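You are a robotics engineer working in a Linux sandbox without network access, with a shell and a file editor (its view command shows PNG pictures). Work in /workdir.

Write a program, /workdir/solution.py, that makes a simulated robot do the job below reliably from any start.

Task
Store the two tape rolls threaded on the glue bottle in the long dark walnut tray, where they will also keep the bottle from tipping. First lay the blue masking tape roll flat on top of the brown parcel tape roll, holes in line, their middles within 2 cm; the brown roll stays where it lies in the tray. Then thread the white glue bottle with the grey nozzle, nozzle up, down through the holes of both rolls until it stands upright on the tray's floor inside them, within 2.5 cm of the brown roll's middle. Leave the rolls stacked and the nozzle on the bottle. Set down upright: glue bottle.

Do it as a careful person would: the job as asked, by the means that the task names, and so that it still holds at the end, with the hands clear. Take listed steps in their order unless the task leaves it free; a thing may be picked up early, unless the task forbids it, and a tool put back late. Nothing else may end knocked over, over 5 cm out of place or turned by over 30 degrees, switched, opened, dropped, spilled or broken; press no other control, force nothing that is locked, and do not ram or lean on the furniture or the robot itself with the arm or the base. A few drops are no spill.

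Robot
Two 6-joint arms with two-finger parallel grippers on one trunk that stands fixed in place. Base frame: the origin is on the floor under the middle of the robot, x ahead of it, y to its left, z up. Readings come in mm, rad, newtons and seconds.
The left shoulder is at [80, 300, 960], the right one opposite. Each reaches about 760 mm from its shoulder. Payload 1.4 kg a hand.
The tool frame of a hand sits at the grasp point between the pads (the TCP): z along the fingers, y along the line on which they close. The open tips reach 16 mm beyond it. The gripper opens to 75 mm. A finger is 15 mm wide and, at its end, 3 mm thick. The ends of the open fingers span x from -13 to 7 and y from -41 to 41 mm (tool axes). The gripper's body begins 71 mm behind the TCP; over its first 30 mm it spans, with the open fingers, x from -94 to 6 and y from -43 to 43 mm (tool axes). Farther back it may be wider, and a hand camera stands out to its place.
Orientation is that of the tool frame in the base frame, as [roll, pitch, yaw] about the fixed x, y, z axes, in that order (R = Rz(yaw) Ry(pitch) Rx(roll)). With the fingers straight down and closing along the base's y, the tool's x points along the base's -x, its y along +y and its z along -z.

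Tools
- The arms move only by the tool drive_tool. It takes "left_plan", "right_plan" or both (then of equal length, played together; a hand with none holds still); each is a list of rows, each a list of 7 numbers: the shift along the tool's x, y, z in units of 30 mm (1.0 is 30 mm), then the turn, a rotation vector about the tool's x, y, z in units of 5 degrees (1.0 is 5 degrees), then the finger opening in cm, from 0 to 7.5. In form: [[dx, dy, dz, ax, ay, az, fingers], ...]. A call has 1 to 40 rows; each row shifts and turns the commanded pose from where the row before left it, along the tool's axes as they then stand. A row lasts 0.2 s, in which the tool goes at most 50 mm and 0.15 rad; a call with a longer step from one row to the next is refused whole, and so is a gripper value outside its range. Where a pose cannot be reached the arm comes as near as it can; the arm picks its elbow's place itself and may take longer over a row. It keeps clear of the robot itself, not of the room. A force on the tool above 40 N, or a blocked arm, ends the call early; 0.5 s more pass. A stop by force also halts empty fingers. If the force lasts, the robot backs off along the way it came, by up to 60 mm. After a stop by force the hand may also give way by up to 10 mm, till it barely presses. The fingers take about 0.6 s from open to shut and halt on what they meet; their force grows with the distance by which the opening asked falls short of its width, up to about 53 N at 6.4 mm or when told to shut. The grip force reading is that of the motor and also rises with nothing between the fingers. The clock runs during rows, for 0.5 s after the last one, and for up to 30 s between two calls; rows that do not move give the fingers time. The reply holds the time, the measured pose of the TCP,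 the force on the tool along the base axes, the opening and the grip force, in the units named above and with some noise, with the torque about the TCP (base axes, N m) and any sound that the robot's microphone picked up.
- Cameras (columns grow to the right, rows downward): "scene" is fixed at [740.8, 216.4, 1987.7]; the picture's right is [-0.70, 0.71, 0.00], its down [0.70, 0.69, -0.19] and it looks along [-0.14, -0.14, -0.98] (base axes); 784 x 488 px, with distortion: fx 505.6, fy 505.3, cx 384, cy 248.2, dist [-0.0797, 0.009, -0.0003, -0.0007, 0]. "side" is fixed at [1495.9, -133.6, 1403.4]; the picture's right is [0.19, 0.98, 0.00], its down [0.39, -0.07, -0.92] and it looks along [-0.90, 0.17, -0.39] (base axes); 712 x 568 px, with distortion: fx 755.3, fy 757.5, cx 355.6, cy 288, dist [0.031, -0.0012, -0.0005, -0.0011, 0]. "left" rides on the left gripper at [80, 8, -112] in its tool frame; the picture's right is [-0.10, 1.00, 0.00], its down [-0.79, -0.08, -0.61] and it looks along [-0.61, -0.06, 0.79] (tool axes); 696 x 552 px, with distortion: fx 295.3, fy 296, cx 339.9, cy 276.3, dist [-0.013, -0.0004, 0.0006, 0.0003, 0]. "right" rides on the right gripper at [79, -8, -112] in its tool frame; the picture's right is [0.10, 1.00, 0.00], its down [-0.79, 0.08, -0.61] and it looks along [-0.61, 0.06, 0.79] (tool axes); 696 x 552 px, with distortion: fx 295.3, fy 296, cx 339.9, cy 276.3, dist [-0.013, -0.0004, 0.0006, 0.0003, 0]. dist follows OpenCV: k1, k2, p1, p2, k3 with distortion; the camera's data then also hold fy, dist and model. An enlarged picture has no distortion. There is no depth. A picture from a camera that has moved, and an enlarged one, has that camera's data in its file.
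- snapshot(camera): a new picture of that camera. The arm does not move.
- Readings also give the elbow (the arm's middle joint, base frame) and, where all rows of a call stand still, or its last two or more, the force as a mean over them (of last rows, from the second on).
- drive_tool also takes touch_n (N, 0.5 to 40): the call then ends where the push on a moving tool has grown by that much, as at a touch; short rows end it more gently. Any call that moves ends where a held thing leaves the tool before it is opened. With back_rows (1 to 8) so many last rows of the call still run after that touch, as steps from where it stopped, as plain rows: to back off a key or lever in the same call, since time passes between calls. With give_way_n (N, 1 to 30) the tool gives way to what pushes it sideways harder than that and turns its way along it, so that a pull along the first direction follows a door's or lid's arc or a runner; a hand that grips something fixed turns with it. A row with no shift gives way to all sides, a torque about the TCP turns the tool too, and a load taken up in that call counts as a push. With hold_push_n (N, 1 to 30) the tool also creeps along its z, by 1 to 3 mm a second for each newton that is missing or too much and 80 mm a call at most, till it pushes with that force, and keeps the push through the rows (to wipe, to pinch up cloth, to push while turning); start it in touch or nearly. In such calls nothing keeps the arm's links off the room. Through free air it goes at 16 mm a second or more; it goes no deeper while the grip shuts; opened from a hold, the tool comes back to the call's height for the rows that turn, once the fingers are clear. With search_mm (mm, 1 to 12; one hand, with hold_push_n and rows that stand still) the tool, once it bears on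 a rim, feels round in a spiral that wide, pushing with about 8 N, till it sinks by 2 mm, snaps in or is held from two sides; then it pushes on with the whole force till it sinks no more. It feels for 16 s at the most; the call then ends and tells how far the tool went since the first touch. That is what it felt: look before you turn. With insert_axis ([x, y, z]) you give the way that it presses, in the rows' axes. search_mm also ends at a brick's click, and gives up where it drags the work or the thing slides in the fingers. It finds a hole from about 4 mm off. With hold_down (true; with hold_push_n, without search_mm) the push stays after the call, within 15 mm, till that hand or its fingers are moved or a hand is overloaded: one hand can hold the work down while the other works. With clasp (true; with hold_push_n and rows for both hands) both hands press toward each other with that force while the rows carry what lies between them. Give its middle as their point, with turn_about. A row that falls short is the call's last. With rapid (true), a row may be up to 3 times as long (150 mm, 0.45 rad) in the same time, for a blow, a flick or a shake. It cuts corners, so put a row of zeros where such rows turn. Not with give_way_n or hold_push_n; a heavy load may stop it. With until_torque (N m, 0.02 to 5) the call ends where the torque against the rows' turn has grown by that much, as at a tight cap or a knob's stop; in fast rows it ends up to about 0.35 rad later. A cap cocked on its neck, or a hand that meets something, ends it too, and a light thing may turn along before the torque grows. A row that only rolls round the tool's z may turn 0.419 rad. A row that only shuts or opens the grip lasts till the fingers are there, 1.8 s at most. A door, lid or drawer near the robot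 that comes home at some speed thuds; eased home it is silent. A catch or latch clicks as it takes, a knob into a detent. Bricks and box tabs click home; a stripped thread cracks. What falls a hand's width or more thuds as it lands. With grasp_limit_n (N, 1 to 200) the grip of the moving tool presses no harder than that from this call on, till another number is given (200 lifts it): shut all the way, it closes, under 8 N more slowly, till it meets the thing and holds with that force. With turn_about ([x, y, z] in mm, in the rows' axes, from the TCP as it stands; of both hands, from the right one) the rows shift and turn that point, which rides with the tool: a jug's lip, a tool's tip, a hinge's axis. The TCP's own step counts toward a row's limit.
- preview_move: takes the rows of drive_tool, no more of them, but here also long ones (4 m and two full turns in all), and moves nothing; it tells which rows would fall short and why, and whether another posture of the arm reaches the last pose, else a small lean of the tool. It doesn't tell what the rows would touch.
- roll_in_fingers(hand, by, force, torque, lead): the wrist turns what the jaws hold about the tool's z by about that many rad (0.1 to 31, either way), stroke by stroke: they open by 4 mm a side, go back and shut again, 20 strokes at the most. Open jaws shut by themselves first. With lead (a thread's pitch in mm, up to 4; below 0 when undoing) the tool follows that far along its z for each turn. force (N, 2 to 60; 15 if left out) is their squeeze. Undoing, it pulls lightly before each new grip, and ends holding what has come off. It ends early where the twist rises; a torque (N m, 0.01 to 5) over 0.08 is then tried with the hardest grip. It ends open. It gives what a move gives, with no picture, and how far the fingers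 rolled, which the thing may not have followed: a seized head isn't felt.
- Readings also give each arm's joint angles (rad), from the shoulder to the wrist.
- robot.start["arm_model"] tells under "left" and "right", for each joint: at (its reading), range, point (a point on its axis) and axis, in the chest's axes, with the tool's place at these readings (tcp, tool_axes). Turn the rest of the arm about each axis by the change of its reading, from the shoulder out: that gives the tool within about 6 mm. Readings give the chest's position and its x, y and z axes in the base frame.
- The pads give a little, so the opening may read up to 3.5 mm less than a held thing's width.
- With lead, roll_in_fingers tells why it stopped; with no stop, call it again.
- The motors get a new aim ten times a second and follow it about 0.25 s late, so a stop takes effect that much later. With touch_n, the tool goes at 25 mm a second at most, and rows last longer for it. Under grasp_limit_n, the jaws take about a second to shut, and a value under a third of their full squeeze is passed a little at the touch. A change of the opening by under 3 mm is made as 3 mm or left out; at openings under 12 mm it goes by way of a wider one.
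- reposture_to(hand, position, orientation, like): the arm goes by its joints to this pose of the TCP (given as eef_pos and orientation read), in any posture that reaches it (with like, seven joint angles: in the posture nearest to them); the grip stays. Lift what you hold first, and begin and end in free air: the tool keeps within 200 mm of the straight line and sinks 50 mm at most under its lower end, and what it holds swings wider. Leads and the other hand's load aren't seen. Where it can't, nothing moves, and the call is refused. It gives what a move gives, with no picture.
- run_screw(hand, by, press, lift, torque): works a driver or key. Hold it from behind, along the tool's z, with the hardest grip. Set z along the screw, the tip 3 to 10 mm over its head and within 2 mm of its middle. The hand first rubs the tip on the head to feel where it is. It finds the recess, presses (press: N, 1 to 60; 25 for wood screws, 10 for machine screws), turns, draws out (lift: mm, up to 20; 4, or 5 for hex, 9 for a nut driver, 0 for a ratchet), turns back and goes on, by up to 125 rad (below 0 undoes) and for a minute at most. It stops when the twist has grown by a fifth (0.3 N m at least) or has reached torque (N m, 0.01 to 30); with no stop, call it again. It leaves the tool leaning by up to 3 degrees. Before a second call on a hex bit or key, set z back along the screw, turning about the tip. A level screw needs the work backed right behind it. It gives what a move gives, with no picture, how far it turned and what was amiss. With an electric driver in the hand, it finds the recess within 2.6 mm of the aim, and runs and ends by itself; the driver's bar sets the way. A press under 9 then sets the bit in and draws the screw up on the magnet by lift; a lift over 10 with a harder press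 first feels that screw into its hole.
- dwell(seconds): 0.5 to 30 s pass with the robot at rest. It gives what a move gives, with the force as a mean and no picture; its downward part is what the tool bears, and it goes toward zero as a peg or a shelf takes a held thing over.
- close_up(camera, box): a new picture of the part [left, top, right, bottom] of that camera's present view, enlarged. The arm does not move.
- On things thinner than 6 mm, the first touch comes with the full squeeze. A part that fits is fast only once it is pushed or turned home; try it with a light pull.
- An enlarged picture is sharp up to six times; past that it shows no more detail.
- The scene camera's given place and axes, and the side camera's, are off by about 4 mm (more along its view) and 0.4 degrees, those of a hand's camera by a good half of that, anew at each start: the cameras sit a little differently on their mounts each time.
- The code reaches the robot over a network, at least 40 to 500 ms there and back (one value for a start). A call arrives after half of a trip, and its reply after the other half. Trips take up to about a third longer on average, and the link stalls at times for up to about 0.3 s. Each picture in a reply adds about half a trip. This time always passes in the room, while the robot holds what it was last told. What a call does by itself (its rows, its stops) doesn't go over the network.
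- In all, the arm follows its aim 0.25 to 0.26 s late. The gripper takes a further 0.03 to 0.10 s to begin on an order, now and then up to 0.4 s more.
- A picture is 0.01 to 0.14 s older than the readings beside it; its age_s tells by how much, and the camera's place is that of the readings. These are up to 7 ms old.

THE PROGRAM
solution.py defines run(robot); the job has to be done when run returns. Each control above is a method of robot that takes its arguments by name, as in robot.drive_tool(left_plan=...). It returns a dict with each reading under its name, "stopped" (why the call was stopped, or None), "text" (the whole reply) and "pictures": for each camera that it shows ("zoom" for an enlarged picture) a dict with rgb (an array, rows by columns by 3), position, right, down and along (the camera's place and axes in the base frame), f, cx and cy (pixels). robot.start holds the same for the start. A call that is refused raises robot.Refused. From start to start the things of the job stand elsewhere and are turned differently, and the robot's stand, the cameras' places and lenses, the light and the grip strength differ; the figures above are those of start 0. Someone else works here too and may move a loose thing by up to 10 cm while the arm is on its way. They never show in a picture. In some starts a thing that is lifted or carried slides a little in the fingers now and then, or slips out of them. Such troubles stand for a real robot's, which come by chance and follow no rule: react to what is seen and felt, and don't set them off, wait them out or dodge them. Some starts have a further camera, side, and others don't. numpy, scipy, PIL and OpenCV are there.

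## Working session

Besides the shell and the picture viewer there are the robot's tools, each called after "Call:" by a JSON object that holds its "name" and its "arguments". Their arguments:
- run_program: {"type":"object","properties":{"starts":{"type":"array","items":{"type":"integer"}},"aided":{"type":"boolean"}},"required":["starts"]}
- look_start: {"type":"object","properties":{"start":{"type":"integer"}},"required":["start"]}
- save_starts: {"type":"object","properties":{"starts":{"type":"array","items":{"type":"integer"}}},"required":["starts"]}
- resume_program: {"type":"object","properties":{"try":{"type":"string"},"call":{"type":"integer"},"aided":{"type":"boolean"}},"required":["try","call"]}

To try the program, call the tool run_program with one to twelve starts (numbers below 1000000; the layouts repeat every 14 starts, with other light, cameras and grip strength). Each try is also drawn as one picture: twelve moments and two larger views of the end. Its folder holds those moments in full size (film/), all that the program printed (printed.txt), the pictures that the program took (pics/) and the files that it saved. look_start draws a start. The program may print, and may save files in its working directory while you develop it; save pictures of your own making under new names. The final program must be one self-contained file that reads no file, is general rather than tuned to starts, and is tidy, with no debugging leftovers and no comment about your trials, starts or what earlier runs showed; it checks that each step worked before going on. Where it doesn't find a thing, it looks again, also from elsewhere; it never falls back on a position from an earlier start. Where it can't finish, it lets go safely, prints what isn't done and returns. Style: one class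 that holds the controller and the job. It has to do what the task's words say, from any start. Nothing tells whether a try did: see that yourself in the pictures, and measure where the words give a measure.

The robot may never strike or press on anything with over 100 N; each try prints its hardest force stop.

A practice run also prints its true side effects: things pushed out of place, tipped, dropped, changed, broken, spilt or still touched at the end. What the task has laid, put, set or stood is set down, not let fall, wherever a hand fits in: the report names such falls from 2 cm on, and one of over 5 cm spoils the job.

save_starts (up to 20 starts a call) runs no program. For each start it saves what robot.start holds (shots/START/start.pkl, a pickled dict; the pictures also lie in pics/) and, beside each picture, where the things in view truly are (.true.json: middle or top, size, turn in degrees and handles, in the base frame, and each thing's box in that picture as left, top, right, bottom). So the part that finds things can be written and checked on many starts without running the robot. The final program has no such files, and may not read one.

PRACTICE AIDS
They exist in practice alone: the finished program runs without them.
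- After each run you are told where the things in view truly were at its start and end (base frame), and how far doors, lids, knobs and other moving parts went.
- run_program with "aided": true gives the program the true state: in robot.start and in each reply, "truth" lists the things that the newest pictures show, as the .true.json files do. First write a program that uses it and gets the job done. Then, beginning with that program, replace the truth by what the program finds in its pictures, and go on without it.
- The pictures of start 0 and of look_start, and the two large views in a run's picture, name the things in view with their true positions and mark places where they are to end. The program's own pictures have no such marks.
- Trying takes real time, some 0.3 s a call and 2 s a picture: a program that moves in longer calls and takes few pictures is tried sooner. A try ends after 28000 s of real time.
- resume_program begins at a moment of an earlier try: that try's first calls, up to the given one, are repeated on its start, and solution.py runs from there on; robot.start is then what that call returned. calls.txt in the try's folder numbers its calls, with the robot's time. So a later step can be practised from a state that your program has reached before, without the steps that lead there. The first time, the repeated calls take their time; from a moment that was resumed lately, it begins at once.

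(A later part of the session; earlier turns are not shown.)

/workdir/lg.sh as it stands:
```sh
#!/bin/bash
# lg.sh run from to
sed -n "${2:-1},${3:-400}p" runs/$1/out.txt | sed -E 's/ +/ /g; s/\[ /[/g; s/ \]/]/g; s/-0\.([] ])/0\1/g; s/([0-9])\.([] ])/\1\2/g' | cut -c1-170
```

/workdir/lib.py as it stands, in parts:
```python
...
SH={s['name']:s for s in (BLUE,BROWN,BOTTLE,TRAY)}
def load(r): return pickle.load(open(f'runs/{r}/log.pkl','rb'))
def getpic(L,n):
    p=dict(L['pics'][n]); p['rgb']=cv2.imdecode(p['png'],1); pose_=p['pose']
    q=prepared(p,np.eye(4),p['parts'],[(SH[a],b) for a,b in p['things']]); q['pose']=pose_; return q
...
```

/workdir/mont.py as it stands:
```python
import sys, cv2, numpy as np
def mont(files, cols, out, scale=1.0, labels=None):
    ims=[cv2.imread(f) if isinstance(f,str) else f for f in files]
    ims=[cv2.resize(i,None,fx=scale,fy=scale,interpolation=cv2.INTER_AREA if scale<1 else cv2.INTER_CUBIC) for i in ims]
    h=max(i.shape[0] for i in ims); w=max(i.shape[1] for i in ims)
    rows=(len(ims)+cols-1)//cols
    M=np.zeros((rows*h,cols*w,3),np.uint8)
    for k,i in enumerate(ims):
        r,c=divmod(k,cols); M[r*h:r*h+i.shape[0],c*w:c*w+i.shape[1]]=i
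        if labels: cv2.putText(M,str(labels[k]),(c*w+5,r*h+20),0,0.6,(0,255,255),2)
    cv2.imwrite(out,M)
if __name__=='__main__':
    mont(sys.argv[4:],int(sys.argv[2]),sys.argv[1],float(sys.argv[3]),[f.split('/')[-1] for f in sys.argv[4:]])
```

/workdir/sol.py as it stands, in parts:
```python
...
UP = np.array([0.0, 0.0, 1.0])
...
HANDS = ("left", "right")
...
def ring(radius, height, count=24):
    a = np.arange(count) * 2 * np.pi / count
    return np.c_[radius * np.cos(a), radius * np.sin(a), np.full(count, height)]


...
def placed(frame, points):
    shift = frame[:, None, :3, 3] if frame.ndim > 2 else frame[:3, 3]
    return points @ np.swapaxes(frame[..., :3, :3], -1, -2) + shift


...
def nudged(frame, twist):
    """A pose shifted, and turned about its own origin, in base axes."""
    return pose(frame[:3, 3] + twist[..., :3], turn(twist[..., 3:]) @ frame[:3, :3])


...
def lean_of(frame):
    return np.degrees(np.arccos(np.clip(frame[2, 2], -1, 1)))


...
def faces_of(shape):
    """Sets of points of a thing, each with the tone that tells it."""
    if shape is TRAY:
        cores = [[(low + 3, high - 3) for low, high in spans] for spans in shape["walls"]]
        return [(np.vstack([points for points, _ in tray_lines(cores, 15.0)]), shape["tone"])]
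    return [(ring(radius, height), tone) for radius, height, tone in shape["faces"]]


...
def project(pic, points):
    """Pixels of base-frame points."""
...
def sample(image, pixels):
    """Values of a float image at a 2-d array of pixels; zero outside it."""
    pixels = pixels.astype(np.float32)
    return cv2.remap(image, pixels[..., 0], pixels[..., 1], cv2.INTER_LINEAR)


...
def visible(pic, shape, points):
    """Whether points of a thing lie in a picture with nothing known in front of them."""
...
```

```bash
cd /workdir && head -60 runs/016_start6/out.txt; echo ------; head -60 runs/016_start8/out.txt; cat lib.py ov.py
```

```text
Fault ('blind', 'glue bottle', ('scene',))
survey c0 t0 []
find c0 t0 ['brown roll']
    fit000 scene  brown roll  score 0.86 tw [-0.6 -1.7 -0. ] [ 0. -0.  0.] at [654.4  40.8 866. ] vs truth [-3.6  8.8 -0. ] tilt 0.0/0
find_tray c2 t0 []
    fit001 scene  tray        score 0.74 tw [ 1.6 -0.2 -0. ] [-0.   0.  -0.1] at [756.   39.6 860. ] 
    fit002 scene  tray        score 0.71 tw [ 0.1  0.1 -1.4] [-0.1 -0.  -0.1] at [756.2  39.7 858.6] 
    fit003 scene  tray        score 0.64 tw [ 0.2  0.6 -0.4] [-0.1  0.  -0. ] at [756.2  40.2 859.6] 
find c4 t0 ['blue roll']
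    fit004 scene  blue roll   score 0.95 tw [-0.3  0.5 -0. ] [0. 0. 0.] at [572.2 265.5 860. ] vs truth [-1.8  8.5  0.5] tilt 0.0/0
find c6 t0 ['glue bottle']
    fit005 scene  glue bottle score 0.40 tw [ 1.6 -4.3 -0. ] [ 0.  0. -0.] at [648.4  37.6 866. ] vs truth [-50.6 168.6   6. ] tilt 0.0/0
    fit006 scene  glue bottle score 0.43 tw [0.1 3.7 1.4] [3.4 1.5 0. ] at [645.3  44.1 882.4] vs truth [-51.7 170.7  22.2] tilt 3.8/0
    fit007 scene  glue bottle score 0.31 tw [-0.1  0.5  0. ] [ 0.  0. -0.] at [577.4 235.5 860. ] vs truth [-121.6  366.5    0. ] tilt 0.0/0
    fit008 scene  glue bottle score 0.32 tw [-2.2 13.6 19.8] [5.5 1.2 0. ] at [574.8 244.3 894.8] vs truth [-122.7  368.2   34.4] tilt 5.6/0
    fit009 scene  glue bottle score 0.11 tw [-5.9 -0.1 -0. ] [ 0. -0. -0.] at [558.9  12.  866. ] vs truth [-140.1  143.     6. ] tilt 0.0/0
    fit010 scene  glue bottle score 0.10 tw [-1.4 -4.2 -0.9] [ 7.4 -6.1  0. ] at [563.    6.8 880.1] vs truth [-143.8  128.3   19.1] tilt 9.6/0
    fit011 scene  glue bottle score 0.13 tw [-0.2  0.4 -0. ] [-0. -0.  0.] at [ 874.8 -262.1  860. ] vs truth [ 175.8 -131.1   -0. ] tilt 0.0/0
    fit012 scene  glue bottle score 0.24 tw [ 0.9 -2.3  5.7] [ -6.  -18.1   0. ] at [ 871.  -261.9  880.7] vs truth [ 149.1 -123.3   16.7] tilt 19.0/0
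    fit013 scene  glue bottle score 0.17 tw [-0.4 -0.5  0. ] [-0. -0.  0.] at [ 727.1 -365.5  860. ] vs truth [  28.1 -234.5    0. ] tilt 0.0/0
    fit014 scene  glue bottle score 0.18 tw [-0.1 -1.2  1.4] [-0.5 -0.6  0. ] at [ 724.7 -361.7  876.4] vs truth [  24.9 -230.1   16.4] tilt 0.7/0
has_moved c12 t0 ['brown roll']
    fit015 scene  brown roll  score 0.85 tw [-0.  -0.2 -0. ] [ 0. -0.  0.] at [654.4  40.6 866. ] vs truth [-3.6  8.6 -0. ] tilt 0.0/0
pick c13 t0 ['glue bottle']
  plan left tilt 55 tcp [ -0.   0. 100.] heading -24.0
   via [[397.0, 297.0, 980.0], [450.0, 200.0, 980.0]]
  c14 t23 move left [ 502.3  102.7 1026. ] h-24 tilt55 calls 1 off [-0.3  0.3  0.1] rot [-0.2  0.1  0.2] F [ 3.9 -1.3  2.2] gap 68.0
has_moved c14 t23 ['glue bottle']
    fit016 scene  glue bottle score 0.39 tw [ 1.2 -1.8  0. ] [ 0.  0. -0.] at [649.6  35.9 866. ] vs truth [-49.4 166.9   6. ] tilt 0.0/0
    fit017 left   glue bottle score 0.17 tw [-17.8 -24.3 -17.1] [ 0.3  2.1 -2.9] at [630.7  13.4 848.9] vs truth [-65.6 143.9 -11.2] tilt 2.2/0
    fit018 left   glue bottle score 0.20 tw [  0.4  87.6 -44.7] [7.2 3.5 6. ] at [648.8 125.2 821.3] vs truth [-45.2 247.2 -39.4] tilt 8.0/0
    learn False hand error [-0.  0.  0.] [ 0. -0.  0.]
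Backing out: the left hand's camera does not see the glue bottle where it should be.
withdraw c16 t23 []
retrace c16 t23 []
regain c16 t23 []
park c16 t23 []
   via [[502.0, 103.0, 1026.0], [421.0, 201.0, 988.0]]
  c17 t29 move left [339.9 299.9 950. ] h-0 tilt15 calls 1 off [-1.6 -0.1  0.3] rot [ 0.3 -0.   0.3] F [ 5.2 -1.6  0.2] gap 68.0
survey c17 t29 []
find c17 t29 ['blue roll']
    fit019 scene  blue roll   score 0.95 tw [-0.  0. -0.] [0. 0. 0.] at [572.1 265.5 860. ] vs truth [-1.9  8.5  0.5] tilt 0.0/0
find c18 t29 ['glue bottle']
    fit020 scene  glue bottle score 0.39 tw [ 1.4 -1.6  0. ] [ 0.  0. -0.] at [649.8  36.  866. ] vs truth [-49.2 167.    6. ] tilt 0.0/0
    fit021 scene  glue bottle score 0.44 tw [-1.5  5.4  0.6] [2.4 1.2 0. ] at [645.3  41.7 881.6] vs truth [-52.1 169.5  21.5] tilt 2.7/0
    fit022 scene  glue bottle score 0.38 tw [ 2. -5. -0.] [ 0.  0. -0.] at [648.9  36.9 866. ] vs truth [-50.1 167.9   6. ] tilt 0.0/0
    fit023 scene  glue bottle score 0.45 tw [0.6 4.2 2.8] [ 3.6  0.3 -0. ] at [645.9  44.6 883.8] vs truth [-52.8 170.9  23.6] tilt 3.6/0
    fit024 scene  glue bottle score 0.32 tw [0.6 1.3 0. ] [-0.  0.  0.] at [578.1 236.3 860. ] vs truth [-120.9  367.3    0. ] tilt 0.0/0
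    fit025 scene  glue bottle score 0.39 tw [ 1.2 15.3 27.8] [  7.2 -10.   -0. ] at [578.2 246.  902.8] vs truth [-133.6  367.8   41.1] tilt 12.3/0
    fit026 scene  glue bottle score 0.10 tw [ 0.3 -1.7 -0. ] [ 0.  0. -0.] at [570.1   5.4 866. ] vs truth [-128.9  136.4    6. ] tilt 0.0/0
    fit027 scene  glue bottle score 0.14 tw [-0.1 -2.7  0.3] [ 6.2 -8.2  0. ] at [569.3   3.4 881.3] vs truth [-140.3  126.5   20.2] tilt 10.3/0
    fit028 scene  glue bottle score 0.13 tw [-0.2  0.4 -0. ] [ 0.  0. -0.] at [ 874.8 -262.1  860. ] vs truth [ 175.8 -131.1   -0. ] tilt 0.0/0
    fit029 scene  glue bottle score 0.24 tw [-1.2 -2.7 -1.3] [ -6.2 -15.7   0. ] at [ 868.9 -262.2  873.7] vs truth [ 149.9 -123.4   10.5] tilt 16.9/0
    fit030 scene  glue bottle score 0.17 tw [-0.6 -0.3  0. ] [ 0. -0. -0.] at [ 726.9 -365.3  860. ] vs truth [  27.9 -234.3    0. ] tilt 0.0/0
    fit031 scene  glue bottle score 0.17 tw [ 0.5 -0.6  1.8] [-0.2 -0.9 -0. ] at [ 725.2 -361.1  876.8] vs truth [  25.  -229.9   16.8] tilt 0.9/0
has_moved c25 t29 ['brown roll']
    fit032 scene  brown roll  score 0.86 tw [-0.  -0.2 -0. ] [ 0. -0.  0.] at [654.4  40.6 866. ] vs truth [-3.6  8.6 -0. ] tilt 0.0/0
pick c26 t29 ['glue bottle']
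  plan left tilt 55 tcp [ -0.   0. 100.] heading -24.0
   via [[338.0, 300.0, 980.0], [421.0, 200.0, 988.0]]
------
Fault ('blind', 'blue roll', ('scene', 'side'))
survey c0 t0 []
find c0 t0 ['brown roll']
    fit000 scene  brown roll  score 0.81 tw [ 0.6 -1.   0. ] [ 0.  0. -0.] at [653.1  34.  866. ] vs truth [-4.9  2.   0. ] tilt 0.0/0
find_tray c2 t0 []
    fit001 scene  tray        score 0.72 tw [ 1.3 -0.2  0. ] [0.  0.  0.1] at [753.4  33.8 860. ] 
    fit002 scene  tray        score 0.72 tw [ 0.2 -0.  -0.3] [ 0.1 -0.  -0. ] at [753.6  33.8 859.7] 
    fit003 scene  tray        score 0.67 tw [ 0.1 -1.6 -0.4] [-0.1  0.  -0.2] at [753.5  32.2 859.6] 
find c4 t0 ['blue roll']
    fit004 scene  blue roll   score 0.51 tw [-1.8  2.  -0. ] [-0. -0.  0.] at [643.5  35.4 914. ] vs truth [  43.5 -270.6   54.5] tilt 0.0/0
    fit005 scene  blue roll   score 0.60 tw [ -0.9   2.1 -10.7] [0.7 9.7 0. ] at [640.3  35.  918.3] vs truth [  42.4 -271.1   58.6] tilt 9.8/0
    fit006 scene  blue roll   score 0.55 tw [ 0.4  3.9 -5. ] [  4.1 -12.9  -0. ] at [630.1  36.3 945.5] vs truth [  33.6 -270.5   85.5] tilt 16.4/0
    fit007 scene  blue roll   score 0.58 tw [-1.2  8.4 -3.4] [27.3 -1.6 -0. ] at [631.6  35.5 947.1] vs truth [  34.3 -270.9   87.3] tilt 12.5/0
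    fit008 scene  blue roll   score 0.51 tw [ -4.8   3.8 -12.3] [11.6 22.3 -0. ] at [634.   31.  938.2] vs truth [  35.6 -272.2   78.3] tilt 15.0/0
    fit009 scene  blue roll   score 0.44 tw [-0.9  4.1 -1.9] [ -6.3 -15.4  -0. ] at [640.9  36.5 948.6] vs truth [  32.2 -268.4   85.5] tilt 44.6/0
    fit010 scene  blue roll   score 0.55 tw [-1.   2.2 -7.9] [-3.6  2.5  0. ] at [637.8  39.8 942.6] vs truth [  35.3 -270.7   82. ] tilt 24.4/0
    fit011 scene  blue roll   score 0.58 tw [-1.6 -1.5 -1.7] [-21.4  -1.5   0. ] at [631.1  36.1 948.8] vs truth [  33.8 -270.8   89. ] tilt 13.1/0
    fit012 scene  blue roll   score 0.22 tw [ 2.  -1.8  0. ] [ 0.  0. -0.] at [ 612.  -456.8  860. ] vs truth [  12.  -762.8    0.5] tilt 0.0/0
    fit013 scene  blue roll   score 0.28 tw [ 3.1 -7.9 17. ] [ 9.6  3.6 -0. ] at [ 609.5 -458.2  892. ] vs truth [  10.3 -766.3   32.3] tilt 10.2/0
    fit014 scene  blue roll   score 0.23 tw [ 6.5 -5.3 18.3] [ 4.3 12.9 -0. ] at [ 602.1 -449.3  914.8] vs truth [  10.5 -756.1   52.1] tilt 41.9/0
    fit015 scene  blue roll   score 0.27 tw [ 6.4 -4.4 15.2] [10.5  2.9 -0. ] at [ 605.1 -453.6  911.7] vs truth [   8.7 -756.4   51.3] tilt 22.4/0
    fit016 scene  blue roll   score 0.25 tw [ 5.3 -8.2 11.3] [ 6.7  8.5 -0. ] at [ 610.  -457.5  907.8] vs truth [   8.7 -759.6   47.6] tilt 19.2/0
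    fit017 scene  blue roll   score 0.29 tw [11.  -8.5 19.8] [-15.6   6.9  -0. ] at [ 618.7 -452.5  916.3] vs truth [  14.  -755.5   55.5] tilt 26.5/0
    fit018 scene  blue roll   score 0.30 tw [  1.3 -12.3  15.4] [-10.2  19.6   0. ] at [ 606. -451.  912.] vs truth [   7.  -760.2   52. ] tilt 15.2/0
    fit019 scene  blue roll   score 0.30 tw [  5.7 -10.5  21.5] [-10.6 -11.2  -0. ] at [ 604.4 -449.3  918.1] vs truth [   5.1 -758.3   58.2] tilt 14.7/0
    fit020 scene  blue roll   score 0.00 tw [0. 0. 0.] [0. 0. 0.] at [430.  377.5 860. ] vs truth [-170.    71.5    0.5] tilt 0.0/0
    fit021 scene  blue roll   score 0.00 tw [0. 0. 0.] [0. 0. 0.] at [428.3 373.5 875. ] vs truth [-171.7   67.5   15.5] tilt 0.0/0
    fit022 scene  blue roll   score 0.00 tw [0. 0. 0.] [0. 0. 0.] at [420.1 368.1 896.5] vs truth [-173.9   62.1   35.5] tilt 28.8/0
    fit023 scene  blue roll   score 0.00 tw [0. 0. 0.] [0. 0. 0.] at [423.1 362.8 896.5] vs truth [-173.9   62.1   35.5] tilt 28.8/0
    fit024 scene  blue roll   score 0.00 tw [0. 0. 0.] [0. 0. 0.] at [429.1 362.8 896.5] vs truth [-173.9   62.1   35.5] tilt 28.8/0
    fit025 scene  blue roll   score 0.00 tw [0. 0. 0.] [0. 0. 0.] at [432.2 368.1 896.5] vs truth [-173.9   62.1   35.5] tilt 28.8/0
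    fit026 scene  blue roll   score 0.00 tw [0. 0. 0.] [0. 0. 0.] at [429.1 373.3 896.5] vs truth [-173.9   62.1   35.5] tilt 28.8/0
    fit027 scene  blue roll   score 0.00 tw [0. 0. 0.] [0. 0. 0.] at [423.1 373.3 896.5] vs truth [-173.9   62.1   35.5] tilt 28.8/0
    fit028 scene  blue roll   score 0.16 tw [-0.5 -0.5 -0. ] [ 0. -0. -0.] at [568.2  14.4 866. ] vs truth [ -31.8 -291.6    6.5] tilt 0.0/0
    fit029 scene  blue roll   score 0.20 tw [ -5.7 -13.4  -6.1] [ 4.5 -3.9  0. ] at [560.    1.3 874.9] vs truth [ -40.9 -305.7   15.3] tilt 5.9/0
    fit030 scene  blue roll   score 0.24 tw [-8.5 -8.5 -6.5] [ 3.3 -5.5 -0. ] at [546.9   5.9 896.1] vs truth [ -48.2 -300.8   35.5] tilt 23.5/0
    fit031 scene  blue roll   score 0.27 tw [ -5.7 -13.3  -4.4] [ 6.  4. -0.] at [552.7  -4.1 898.1] vs truth [ -43.5 -306.1   37.3] tilt 26.3/0
    fit032 scene  blue roll   score 0.22 tw [ -6.6 -13.5  -8.7] [10.8 25.  -0. ] at [557.9  -4.4 893.9] vs truth [ -40.  -307.4   33.8] tilt 17.0/0
    fit033 scene  blue roll   score 0.19 tw [ 2.5 -9.1  1.7] [ -0.9 -12.3  -0. ] at [570.    5.3 904.3] vs truth [ -38.2 -300.5   41.7] tilt 41.1/0
    fit034 scene  blue roll   score 0.17 tw [-0.5 -0.8 -0.5] [-0.4  2.5  0. ] at [564.   18.8 902.1] vs truth [ -38.6 -292.3   41.2] tilt 27.3/0
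    fit035 scene  blue roll   score 0.20 tw [  0.7 -10.2   0.5] [ 35.8 -21.1  -0. ] at [559.1   9.4 903. ] vs truth [ -41.2 -307.5   37.3] tilt 60.2/0
    fit036 scene  blue roll   score 0.00 tw [0. 0. 0.] [0. 0. 0.] at [ 495. -370.  860.] vs truth [-105.  -676.     0.5] tilt 0.0/0
    fit037 scene  blue roll   score 0.00 tw [0. 0. 0.] [0. 0. 0.] at [ 492.7 -366.2  875. ] vs truth [-107.3 -672.2   15.5] tilt 0.0/0
    fit038 scene  blue roll   score 0.00 tw [0. 0. 0.] [0. 0. 0.] at [ 483.5 -361.1  896.5] vs truth [-110.5 -667.1   35.5] tilt 28.8/0
    fit039 scene  blue roll   score 0.00 tw [0. 0. 0.] [0. 0. 0.] at [ 486.5 -366.3  896.5] vs truth [-110.5 -667.1   35.5] tilt 28.8/0
    fit040 scene  blue roll   score 0.00 tw [  2.9   7.8 -21.7] [ 4.9 11.2 -0. ] at [ 495.5 -358.5  874.9] vs truth [-105.3 -660.2   14.6] tilt 20.2/0
    fit041 scene  blue roll   score 0.00 tw [-1.6 13.6  9.6] [-13.   10.4  -0. ] at [ 494.  -347.4  906.2] vs truth [-110.  -650.9   45.8] tilt 22.2/0
    fit042 scene  blue roll   score 0.00 tw [0. 0. 0.] [0. 0. 0.] at [ 492.5 -355.9  896.5] vs truth [-110.5 -667.1   35.5] tilt 28.8/0
    fit043 scene  blue roll   score 0.00 tw [0. 0. 0.] [0. 0. 0.] at [ 486.5 -355.9  896.5] vs truth [-110.5 -667.1   35.5] tilt 28.8/0
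park c10 t0 []
   via [[398.0, 299.0, 980.0], [337.0, 234.0, 980.0]]
  c11 t19 move left [275.1 169.7 950. ] h-26 tilt15 calls 1 off [ 1.1 -1.   0.5] rot [-0.4 -0.1 -0.1] F [ 5.3 -2.   3.2] gap 74.9
park c11 t19 []
   via [[395.0, -300.0, 980.0], [335.0, -235.0, 980.0]]
  c12 t23 move right [ 275.1 -170.3  950. ] h26 tilt15 calls 1 off [-1.6 -0.1  0.8] rot [ 0.4 -0.3  0.1] F [3.6 1.9 2.1] gap 74.9
    fit044 scene  blue roll   score 0.51 tw [-1.8  2.1 -0. ] [-0.  0.  0.] at [643.5  35.5 914. ] vs truth [  43.5 -270.5   54.5] tilt 0.0/0
    fit045 scene  blue roll   score 0.60 tw [ -0.9   2.2 -10.6] [1.  9.7 0. ] at [640.3  35.1 918.4] vs truth [  42.4 -271.1   58.8] tilt 9.8/0
    fit046 scene  blue roll   score 0.56 tw [ 0.6  3.9 -5.8] [  3.4 -14.   -0. ] at [630.4  36.3 944.8] vs truth [  33.6 -270.4   84.8] tilt 15.2/0
    fit047 scene  blue roll   score 0.55 tw [-1.4  5.8 -4.2] [21.4 -1.8 -0. ] at [631.4  33.  946.4] vs truth [  34.1 -272.2   86.6] tilt 12.8/0
    fit048 scene  blue roll   score 0.52 tw [ -5.    3.8 -12.3] [11.7 23.5 -0. ] at [633.8  30.9 938.3] vs truth [  35.6 -272.2   78.3] tilt 15.5/0
from sol import *
import pickle,glob,time,sys
np.set_printoptions(precision=1,suppress=True,linewidth=200)
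SH={s['name']:s for s in (BLUE,BROWN,BOTTLE,TRAY)}
def load(r): return pickle.load(open(f'runs/{r}/log.pkl','rb'))
def getpic(L,n):
    p=dict(L['pics'][n]); p['rgb']=cv2.imdecode(p['png'],1); pose_=p['pose']
    q=prepared(p,np.eye(4),p['parts'],[(SH[a],b) for a,b in p['things']]); q['pose']=pose_; return q
def overlay(pic,items,label=''):
    im=np.ascontiguousarray(pic['rgb'][...,::-1]).astype(np.uint8)
    for shape,f,col in items:
        Ls=visible_outline(pic,shape,f,4.0)
        if Ls is not None:
            for u,v in project(pic,placed(f,Ls[0])): cv2.circle(im,(int(u*16),int(v*16)),14,col,-1,cv2.LINE_AA,4)
    cv2.putText(im,label,(5,im.shape[0]-8),0,0.8,(0,255,255),2); return im
def tool_of(p):
    # recover the tool from the first finger hull of the picture's own hand
    k=0 if p['cam']=='left' else 8
    A=p['parts'][k+2]; B=grid((-94,6),(-46,46),(-90,-68))
    R=Rotation.align_vectors(A-A.mean(0),B-B.mean(0))[0].as_matrix(); return pose(A.mean(0)-R@B.mean(0),R)
import sys,pickle,cv2,glob,numpy as np
from mont import mont
d=sys.argv[1]; L=pickle.load(open(glob.glob(f'runs/{d}/**/log.pkl',recursive=True)[0],'rb'))
ids=[int(a) for a in sys.argv[4:]] or range(len(L['ims']))
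mont([cv2.imdecode(L['ims'][i],1) for i in ids],int(sys.argv[2]),'view/a.png',float(sys.argv[3]))
```

```bash
cd /workdir && cat > tn1.py <<'EOF'
from lib import *
import re
from concurrent.futures import ProcessPoolExecutor
N={"blue roll": "masking tape", "brown roll": "parcel tape roll", "glue bottle": "glue bottle"}
H={"blue roll": 12.5, "brown roll": 24, "glue bottle": 74}
def one(r):
    L=load(r); out=[]; cache={}
    for i,f in enumerate(L['fits']):
        if f['shape']=='tray' or f['score']<0.3: continue
        P=L['pics'][f['pic']]
        if P['cam'] in HANDS: continue
        if f['pic'] not in cache: cache={f['pic']:getpic(L,f['pic'])}
        p=cache[f['pic']]; sh=SH[f['shape']]; fr=nudged(f['guess'],f['twist'])
        T=P['truth'][N[f['shape']]]; err=np.linalg.norm((placed(fr,H[f['shape']]*UP)-T['centre']))
        face=placed(fr,faces_of(sh)[0][0]); vis=visible(p,sh,face)
        t=sample(p['tones'],project(p,face)[None])[0]
        t=t[vis] if vis.any() else t*np.nan
        inr=np.linalg.norm(np.array(T['centre'][:2])-P['truth']['parcel tape roll']['centre'][:2])<30
        out.append((r,i,P['cam'],f['shape'],f['score'],err,lean_of(fr),vis.sum(),*t.mean(0),np.median(t[:,1]),inr))
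    return out
if __name__=='__main__':
    rs=[r.split('/')[1] for r in sorted(glob.glob('runs/01[2356]_*/log.pkl'))]
    with ProcessPoolExecutor(8) as ex: R=sum(ex.map(one,rs),[])
    pickle.dump(R,open('tn1.pkl','wb'))
    for name in N:
        for lab,sel in (('true',lambda x:x[5]<22 and not x[-1]),('true in',lambda x:x[5]<22 and x[-1]),('false',lambda x:x[5]>40)):
            X=np.array([x[4:12] for x in R if x[3]==name and sel(x)],float)
            if len(X):
                with np.printoptions(precision=2): 
                    print(name,lab,len(X))
                    for k,n in ((0,'score'),(3,'vis'),(4,'blue'),(5,'bright'),(6,'red')): print('   ',n,np.nanpercentile(X[:,k],[0,5,50,95,100]))
EOF
nproc; time python3 tn1.py
```

```text
2
blue roll true 93
    score [0.57 0.84 0.94 0.95 0.95]
    vis [ 9. 13. 24. 24. 24.]
    blue [0.69 0.91 1.   1.   1.  ]
    bright [-0.33 -0.3  -0.2   0.02  0.08]
    red [0.   0.   0.   0.   0.09]
blue roll true in 127
    score [0.72 0.84 0.94 0.96 0.96]
    vis [ 6. 15. 24. 24. 24.]
    blue [0.57 0.88 1.   1.   1.  ]
    bright [-0.33 -0.28 -0.16  0.01  0.1 ]
    red [0. 0. 0. 0. 0.]
blue roll false 800
    score [0.3  0.3  0.52 0.66 0.9 ]
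    vis [ 7. 12. 24. 24. 24.]
    blue [0.   0.   0.   0.04 1.  ]
    bright [-0.57 -0.35  0.22  0.37  0.65]
    red [0.   0.02 0.14 0.3  0.65]
brown roll true in 124
    score [0.62 0.73 0.85 0.91 0.91]
    vis [ 3.   21.45 24.   24.   24.  ]
    blue [0.   0.   0.   0.   0.67]
    bright [0.03 0.26 0.29 0.35 0.37]
    red [0.   0.   0.13 0.15 0.18]
glue bottle true 214
    score [0.63 0.65 0.73 0.85 0.87]
    vis [21. 24. 24. 24. 24.]
    blue [0. 0. 0. 0. 0.]
    bright [0.16 0.22 0.32 0.39 0.44]
    red [0. 0. 0. 0. 0.]
glue bottle true in 61
    score [0.51 0.68 0.78 0.82 0.83]
    vis [12. 15. 24. 24. 24.]
    blue [0.   0.   0.   0.   0.01]
    bright [0.01 0.08 0.33 0.43 0.44]
    red [0.   0.   0.   0.   0.02]
glue bottle false 102
    score [0.31 0.31 0.39 0.46 0.47]
    vis [24. 24. 24. 24. 24.]
    blue [0.   0.   0.   0.01 0.04]
    bright [-0.2  -0.19 -0.02  0.03  0.04]
    red [0.   0.   0.   0.34 0.35]
real	0m25.105s
user	0m39.488s
sys	0m3.330s
```

```bash
cd /workdir && ls runs/015_start5 runs/014_start20; for s in 0 1 2 3 4 5 6 8; do echo "== $s"; grep -E "^(Fault|Injected|Backing|Giving|While|Not done)" runs/015_start$s/out.txt | cut -c1-120; done
```

```text
runs/014_start20:
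calls.txt
film
film.png
pics
printed.txt
solution.py

runs/015_start5:
calls.txt
film
film.png
log.pkl
out.txt
pics
printed.txt
solution.py
== 0
Fault ('drop', 'blue roll', 'carry', 1, 0.45)
Injected at [604. 249. 976.]
Backing out: the blue roll has slipped.
== 1
Fault ('drop', 'blue roll', 'carry', 1, 0.55)
Backing out: stopped in row 9 (left hand): the held thing left the tool; the commanded pose is now the measured one.
== 2
Fault ('drop', 'blue roll', 'carry', 1, 0.65)
Injected at [652. 123. 973.]
Backing out: the blue roll has slipped.
== 3
Fault ('drop', 'blue roll', 'carry', 1, 0.75)
Injected at [645.  84. 979.]
Backing out: the blue roll has slipped.
== 4
Fault ('drop', 'blue roll', 'carry', 1, 0.85)
Injected at [658. 121. 977.]
Backing out: the blue roll has slipped.
== 5
Fault ('raise', 'blue roll', 'set_down', 2, 0.5)
Injected at [656.  33. 943.]
Backing out: injected.
== 6
Fault ('raise', 'glue bottle', 'set_down', 4, 0.5)
Injected at [654.  42. 896.]
Backing out: injected.
== 8
Fault ('drop', 'glue bottle', 'set_down', 2, 0.9)
Injected at [655.  33. 960.]
Backing out: the glue bottle has slipped.
```

```bash
cd /workdir && grep -n -B14 -m1 "^pick" runs/016_start8/out.txt | cut -c1-150; grep -n -B14 -A3 "brown roll is not seen" runs/016_start1/out.txt | sed -E 's/ +/ /g' | cut -c1-170
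```

```text
213-    fit195 scene  blue roll   score 0.17 tw [50.4  8.5  4.5] [-23.1  18.9   0. ] at [456.4   6.2 901. ] vs truth [-136.9 -300.6   39.6] tilt 32.3/
214-    fit196 side   blue roll   score -0.01 tw [-0.3 -0.1  0. ] [ 0.  0. -0.] at [412.2  -7.6 860. ] vs truth [-187.8 -313.6    0.5] tilt 0.0/0
215-    fit197 side   blue roll   score 0.15 tw [-6.2 -5.2 22. ] [  2.4 -15.8   0. ] at [433.6 -34.8 897. ] vs truth [-169.8 -341.4   37. ] tilt 16.0/
216-    fit198 side   blue roll   score 0.11 tw [  7.8   7.4 -11.1] [-24.6  10.1   0. ] at [477.9 -51.7 885.4] vs truth [-114.3 -353.4   22.2] tilt 45
217-    fit199 side   blue roll   score 0.06 tw [ 5.3  9.4 12.2] [ -4.  -17.5   0. ] at [478.4 -54.9 908.7] vs truth [-122.  -354.9   47.7] tilt 28.7/
218-    fit200 side   blue roll   score 0.38 tw [-2.2  2.2 28.4] [ 26.3 -12.8   0. ] at [476.8 -62.2 924.9] vs truth [-128.7 -368.2   64.2] tilt 26.3/
219-    fit201 side   blue roll   score 0.38 tw [-2.9  1.4 29.7] [ 0.   2.6 -0. ] at [479.2 -57.8 926.2] vs truth [-126.3 -363.8   65.4] tilt 26.2/0
220-    fit202 side   blue roll   score 0.53 tw [-6.5 -3.5 26.4] [-26.3 -12.6  -0. ] at [472.6 -57.4 923. ] vs truth [-133.  -363.4   62.2] tilt 26.1/
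221-    fit203 side   blue roll   score 0.07 tw [2.3 5.7 9.5] [ -9.7 -10.9  -0. ] at [475.3 -48.2 906. ] vs truth [-123.9 -357.5   46. ] tilt 15.6/0
222-find c37 t41 ['glue bottle']
223-    fit204 scene  glue bottle score 0.73 tw [-0.8 -1.4 -0. ] [ 0. -0.  0.] at [ 594.2 -131.4  860. ] vs truth [-5.8  2.6 -0. ] tilt 0.0/0
224-    fit205 scene  glue bottle score 0.72 tw [ 1.7 -2.2 -7.6] [-0.1 -0.4  0. ] at [ 593.1 -130.9  867.4] vs truth [-7.4  3.3  7.4] tilt 0.5/0
225-has_moved c39 t41 ['brown roll']
226-    fit206 scene  brown roll  score 0.82 tw [-0.1 -0.6 -0. ] [-0.  0.  0.] at [653.   33.4 866. ] vs truth [-5.   1.4  0. ] tilt 0.0/0
227:pick c40 t41 ['blue roll']
58- c31 t38 move left [620.4 14.2 973.8] h-68 tilt59 calls 2 off [ 0.9 0.5 -1.6] rot [ 0. -0.1 0.2] F [15.8 -3.2 1.4] gap 15.0
59-line_up c31 t38 []
60- fit028 left blue roll score 0.47 tw [ 0.5 0.5 -7.7] [ 4.7 4. -0.3] at [665. 28.8 946.5] vs truth [ 0.1 8.8 19.9] tilt 4.5/9
61- fit029 left blue roll score 0.62 tw [ -1. -2. -24.2] [28.4 16.5 -5.9] at [667.5 16.5 931.9] vs truth [ 3.2 -2.5 5.3] tilt 9.7/9
62- fit030 left blue roll score 0.61 tw [ 1.9 -10.5 -19.2] [ 13.5 7. -11.8] at [668.6 12.4 933.8] vs truth [ 3.8 -6.3 7.1] tilt 10.5/9
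63- fit031 left blue roll score 0.62 tw [ -0.6 5.8 -13.3] [9.7 3.4 2.2] at [664.2 33.6 937.8] vs truth [-1. 12.5 11.3] tilt 0.8/9
64- fit032 left blue roll score 0.28 tw [ 7.2 -23.7 1. ] [-11.2 2.8 -21.8] at [669.9 9.3 951.9] vs truth [ 5.9 -10.5 25.3] tilt 7.2/9
65- fit033 left blue roll score 0.51 tw [ 3.8 -19. -1.3] [-14.7 8.9 -13.2] at [664.4 19.1 950.7] vs truth [ 2.2 -3.3 23.8] tilt 14.7/9
66- grasp False gap 15.0 tilt 49 r 45 h 18 clear 30 vs truth [-1.3 9.3 27.5] lean 10/9
67- fit034 scene blue roll score 0.56 tw [ 1.9 -17.4 3.6] [-1.7 -0.7 -2.4] at [666.4 10.9 957.8] vs truth [ 0.5 -7.7 31. ] tilt 11.8/9
68- learn True hand error [ 4.4 -18.5 8.1] [-2.8 -1.2 -2.8]
69- fit035 left brown roll score 0.27 tw [-1.1 -8.2 14.4] [-1.7 -1.1 -1.9] at [662.6 19.5 880.4] vs truth [ 4.2 -11.8 14.4] tilt 2.0/0
70- fit036 left brown roll score 0.42 tw [ 2.1 -22.1 10.7] [-2.1 -1.9 -2.5] at [665.8 5.5 876.7] vs truth [ 7.1 -25.6 10.7] tilt 2.8/0
71- learn False hand error [ 4.4 -18.5 8.1] [-2.8 -1.2 -2.8]
72:Backing out: the brown roll is not seen where it was.
73-withdraw c34 t38 []
74-empty_hand c34 t38 []
75- fit037 left blue roll score 0.47 tw [ 0.2 -0. -7.8] [ 4.8 3.8 -0.4] at [665.9 12.2 953. ] vs truth [ 0.8 -7.2 26.4] tilt 7.3/9
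```

```bash
cd /workdir && n=$(grep -n "Injected" runs/015_start8/out.txt | cut -d: -f1); ./lg.sh 015_start8 $n 400 | grep -v -E "^ fit|learn|via|retrace|regain" | cut -c1-130 | head -70; tail -5 runs/015_start8/printed.txt | cut -c1-300
```

```text
Injected at [655 33 960]
Backing out: the glue bottle has slipped.
withdraw c77 t122 []
empty_hand c77 t122 []
 grasp False gap 0.0 tilt 73 r 5 h 105 clear 101 vs truth [-7.5 -3.2 103.9] lean 9/0
release c78 t122 []
 c79 fingers 73.0 -> 73.1 force 0.1
 c80 t127 move right [643.1 15.4 1082.1] h60 tilt82 calls 1 off [0.8 0.5 -4.6] rot [0 0.1 0] F [15.4 6.1 3.1] gap 73.1
 c81 t129 move right [598.9 -62 1102.5] h60 tilt81 calls 1 off [1.4 -1.7 -2] rot [0.1 0.3 -0.2] F [9.2 2 3.5] gap 73.1
park c81 t129 []
 c82 t134 move right [340.1 -300.3 950] h-0 tilt15 calls 1 off [-0.6 1.9 -0.3] rot [0.2 -0.2 0.1] F [4.5 0 2.1] gap 73.1
survey c82 t134 []
find c82 t134 ['blue roll']
find c83 t134 ['glue bottle']
pick c84 t134 ['glue bottle']
 plan left tilt 55 tcp [0 0 100] heading -24.0
 c85 t142 move left [510.4 98.9 1026] h-24 tilt55 calls 1 off [-0.5 -0.7 -1.1] rot [0.2 0.4 0] F [-5.9 2.7 -1.4] gap 68.4
has_moved c85 t142 ['glue bottle']
 plan left tilt 55 tcp [0 0 100] heading -24.0
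 c89 t147 move left [510.1 98.8 1026] h-24 tilt55 calls 1 off [1.6 -0.5 2.6] rot [-0.2 -0.2 0.3] F [4.3 -2 1.2] gap 68.4
 c91 t150 move left [592.3 62.3 1001] h-24 tilt55 calls 1 off [-1.1 0.3 0.3] rot [0.1 -0.1 -0.2] F [-9.4 4.3 -2.4] gap 68.4
 c95 t155 move left [656.4 34.2 986] h-24 tilt58 calls 3 off [0.9 -0.9 3.2] rot [0 -0.3 0.1] F [-7.2 4 -2.5] gap 68.4
 c98 t158 move left [656.5 34.3 966] h-24 tilt55 calls 2 off [0.5 -0.9 -3.4] rot [0.1 0.2 -0.2] F [8.9 -3.5 1.1] gap 68.4
 c100 t160 move left [656.5 34.3 966] h-24 tilt55 calls 1 off [-0.9 0.5 -5.1] rot [0.3 0.6 0] F [-4.1 0.8 -2.3] gap 68.4
 c101 fingers 0 -> 53.3 force 59.2
 grasp True gap 53.3 tilt 55 r 2 h 95 clear -0 vs truth [-5.9 2 0.1] lean 1/0
 c103 t166 move left [655.2 34.9 996.6] h-24 tilt57 calls 1 off [0.6 -0.9 6.8] rot [-0.2 -0.6 0] F [14.2 -6 1.9] gap 53.3
 grasp True gap 53.3 tilt 55 r 2 h 96 clear 40 vs truth [-6.3 0.8 1.6] lean 3/3
deliver c104 t166 []
 heading -20.0 [655.4 37.5 866]
has_moved c104 t166 ['blue roll']
carry c105 t166 []
 c108 t173 move left [640.5 41.2 1073.8] h-20 tilt64 calls 2 off [-0.2 0.3 -0.8] rot [0.1 0.1 0] F [-6.8 3.4 -7.1] gap 53.3
line_up c108 t173 []
 grasp True gap 53.3 tilt 54 r 2 h 95 clear 109 vs truth [-6.7 -0.3 0] lean 10/9
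 heading -22.0 [655.4 37.5 866]
set_down c110 t173 []
 c112 t178 move left [640.8 41.8 1073.3] h-22 tilt63 calls 2 off [0.9 -0.2 -0.7] rot [-0.1 -0.2 0] F [-4.1 1.8 -3.6] gap 53.3
 c116 t182 move left [645.4 39.9 1047.6] h-22 tilt60 calls 4 off [0.9 -0.5 -3.3] rot [0 -0.1 0.1] F [8 -3.7 1.2] gap 53.3
 grasp True gap 53.3 tilt 54 r 2 h 95 clear 80 vs truth [-5.9 2.2 1] lean 6/6
 c120 t188 move left [645.4 39.7 1047.7] h-22 tilt60 calls 3 off [0.8 -1 2] rot [-0.2 -0.4 0] F [10.3 -4.8 1.6] gap 53.3
 c121 t190 move left [652.8 36.8 1006.9] h-22 tilt55 calls 1 off [0.4 0.1 1.1] rot [-0.3 0 -0.1] F [-11.1 5 -6.1] gap 53.3
 c123 t193 move left [654.7 36 975.4] h-22 tilt54 calls 2 off [-0.3 0.8 1.2] rot [0 0.3 0] F [-10.4 4.5 -6.7] gap 53.3
 c124 t196 move left [654.7 36 956.4] h-22 tilt54 calls 1 off [-0.4 -0.3 4.3] rot [-0.1 -0.2 0.1] F [7 -2.7 3.9] gap 53.3
release c124 t196 []
 c125 t198 move left [654.3 35.6 960.6] h-22 tilt54 calls 1 off [-0.3 1.5 0.3] rot [0.1 0.3 0.1] F [2.9 -1 0.5] gap 53.3
 c126 fingers 73.0 -> 73.1 force 0.2
withdraw c126 t200 []
 c127 t203 move left [640.8 41.8 1073.3] h-22 tilt63 calls 1 off [-1.2 0.3 -5.5] rot [0.4 1.2 0.1] F [11.7 -4.7 4.3] gap 73.1
 c128 t205 move left [556.1 75.8 1092.8] h-22 tilt62 calls 1 off [-0.7 0 -2.8] rot [0.3 0.5 0.2] F [7.6 -3.1 4.6] gap 73.1
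park c128 t205 []
 c129 t209 move left [340.1 299.7 950] h-0 tilt15 calls 1 off [-1.8 -1.8 1.5] rot [0 0 0.1] F [6 -0.5 1.7] gap 73.1
survey c129 t209 []
find c129 t209 ['blue roll']
find c130 t209 ['glue bottle']
Done: laying the blue roll on the brown one.
Done: standing the glue bottle inside both rolls.
Fault ('drop', 'glue bottle', 'set_down', 2, 0.9)
Injected at [655.  33. 960.]
Backing out: the glue bottle has slipped.
Done: standing the glue bottle inside both rolls. cpu 46
```

```bash
cd /workdir && cat > tn2.py <<'EOF'
from lib import *
from concurrent.futures import ProcessPoolExecutor
N={"blue roll": "masking tape", "brown roll": "parcel tape roll", "glue bottle": "glue bottle"}
H={"blue roll": 12.5, "brown roll": 24, "glue bottle": 74}
RG={"blue roll":[(48,25),(51,22),(52,18),(50,13)],"brown roll":[(46,48),(46,40)],"glue bottle":[(21,126)]}
def one(r):
    L=load(r); out=[]; cache={}
    for i,f in enumerate(L['fits']):
        if f['shape']=='tray' or f['score']<0.45: continue
        P=L['pics'][f['pic']]
        if f['pic'] not in cache: cache={f['pic']:getpic(L,f['pic'])}
        p=cache[f['pic']]; sh=SH[f['shape']]; fr=nudged(f['guess'],f['twist'])
        T=P['truth'][N[f['shape']]]; err=np.linalg.norm((placed(fr,H[f['shape']]*UP)-T['centre']))
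        v=[]
        for rg in RG[f['shape']]:
            face=placed(fr,ring(*rg)); vis=visible(p,sh,face)
            t=sample(p['tones'],project(p,face)[None])[0,:,0]
            v.append((vis.sum(),t[vis].mean() if vis.any() else np.nan))
        out.append((r,i,'hand' if P['cam'] in HANDS else P['cam'],f['shape'],f['score'],err,v))
    return out
if __name__=='__main__':
    rs=[r.split('/')[1] for r in sorted(glob.glob('runs/01[2356]_*/log.pkl'))]
    with ProcessPoolExecutor(2) as ex: R=sum(ex.map(one,rs),[])
    pickle.dump(R,open('tn2.pkl','wb'))
    for name in N:
      for cam in ('scene','side','hand'):
        for lab,sel in (('true',lambda x:x[5]<30 and x[4]>0.6),('false',lambda x:x[5]>80)):
            X=np.array([x[6] for x in R if x[3]==name and x[2]==cam and sel(x)],float)
            if len(X):
                with np.printoptions(precision=2): 
                    print(name,cam,lab,len(X))
                    for k,rg in enumerate(RG[name]): print('   ',rg,'vis',np.percentile(X[:,k,0],[0,5,50]),'blue',np.nanpercentile(X[:,k,1],[0,2,10,50,95,100]))
EOF
time python3 tn2.py
```

```text
blue roll scene true 219
    (48, 25) vis [ 6.  13.9 24. ] blue [0.57 0.86 0.93 1.   1.   1.  ]
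    (51, 22) vis [ 6. 14. 24.] blue [0.7  0.87 0.93 1.   1.   1.  ]
    (52, 18) vis [ 6. 14. 24.] blue [0.69 0.86 0.95 1.   1.   1.  ]
    (50, 13) vis [ 5. 14. 24.] blue [0.69 0.86 0.93 1.   1.   1.  ]
blue roll scene false 469
    (48, 25) vis [10.  21.4 24. ] blue [0.   0.   0.   0.   0.03 0.08]
    (51, 22) vis [10. 19. 24.] blue [0.   0.   0.   0.   0.03 0.06]
    (52, 18) vis [10. 19. 24.] blue [0.   0.   0.   0.   0.03 0.05]
    (50, 13) vis [10. 18. 24.] blue [0.   0.   0.   0.   0.04 0.06]
blue roll side false 110
    (48, 25) vis [ 8.  9. 14.] blue [0.   0.   0.   0.   0.02 0.06]
    (51, 22) vis [ 7.  9. 13.] blue [0. 0. 0. 0. 0. 0.]
    (52, 18) vis [ 0.  2. 12.] blue [0.   0.   0.   0.   0.06 0.07]
    (50, 13) vis [0.  0.  9.5] blue [0.   0.   0.   0.   0.13 0.15]
blue roll hand true 394
    (48, 25) vis [ 9. 21. 22.] blue [0.13 0.21 0.28 0.57 1.   1.  ]
    (51, 22) vis [ 7. 21. 22.] blue [0.14 0.48 0.51 0.56 1.   1.  ]
    (52, 18) vis [ 1. 21. 22.] blue [0.   0.55 0.58 0.69 1.   1.  ]
    (50, 13) vis [ 0. 21. 23.] blue [0.42 0.52 0.58 0.76 1.   1.  ]
blue roll hand false 4
    (48, 25) vis [19.  19.3 22. ] blue [0. 0. 0. 0. 0. 0.]
    (51, 22) vis [17.  17.3 19. ] blue [0. 0. 0. 0. 0. 0.]
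    (52, 18) vis [13.   13.45 16.5 ] blue [0.04 0.05 0.05 0.07 0.08 0.08]
    (50, 13) vis [ 4.   4.6 11.5] blue [0.06 0.06 0.06 0.07 0.12 0.12]
brown roll scene true 125
    (46, 48) vis [ 3.  20.2 24. ] blue [0.   0.   0.   0.   0.   0.67]
    (46, 40) vis [ 4.  20.2 24. ] blue [0.  0.  0.  0.  0.  0.5]
brown roll hand true 29
    (46, 48) vis [13.  14.4 24. ] blue [0.   0.   0.   0.   0.13 0.17]
    (46, 40) vis [14.  14.4 24. ] blue [0.   0.02 0.06 0.08 0.18 0.24]
brown roll hand false 1
    (46, 48) vis [9. 9. 9.] blue [0. 0. 0. 0. 0. 0.]
    (46, 40) vis [5. 5. 5.] blue [0. 0. 0. 0. 0. 0.]
glue bottle scene true 274
    (21, 126) vis [12. 24. 24.] blue [0. 0. 0. 0. 0. 0.]
glue bottle scene false 10
    (21, 126) vis [24. 24. 24.] blue [0.   0.   0.   0.   0.03 0.03]
glue bottle hand true 284
    (21, 126) vis [24. 24. 24.] blue [0. 0. 0. 0. 0. 0.]
real	0m43.218s
user	1m12.511s
sys	0m3.232s
```

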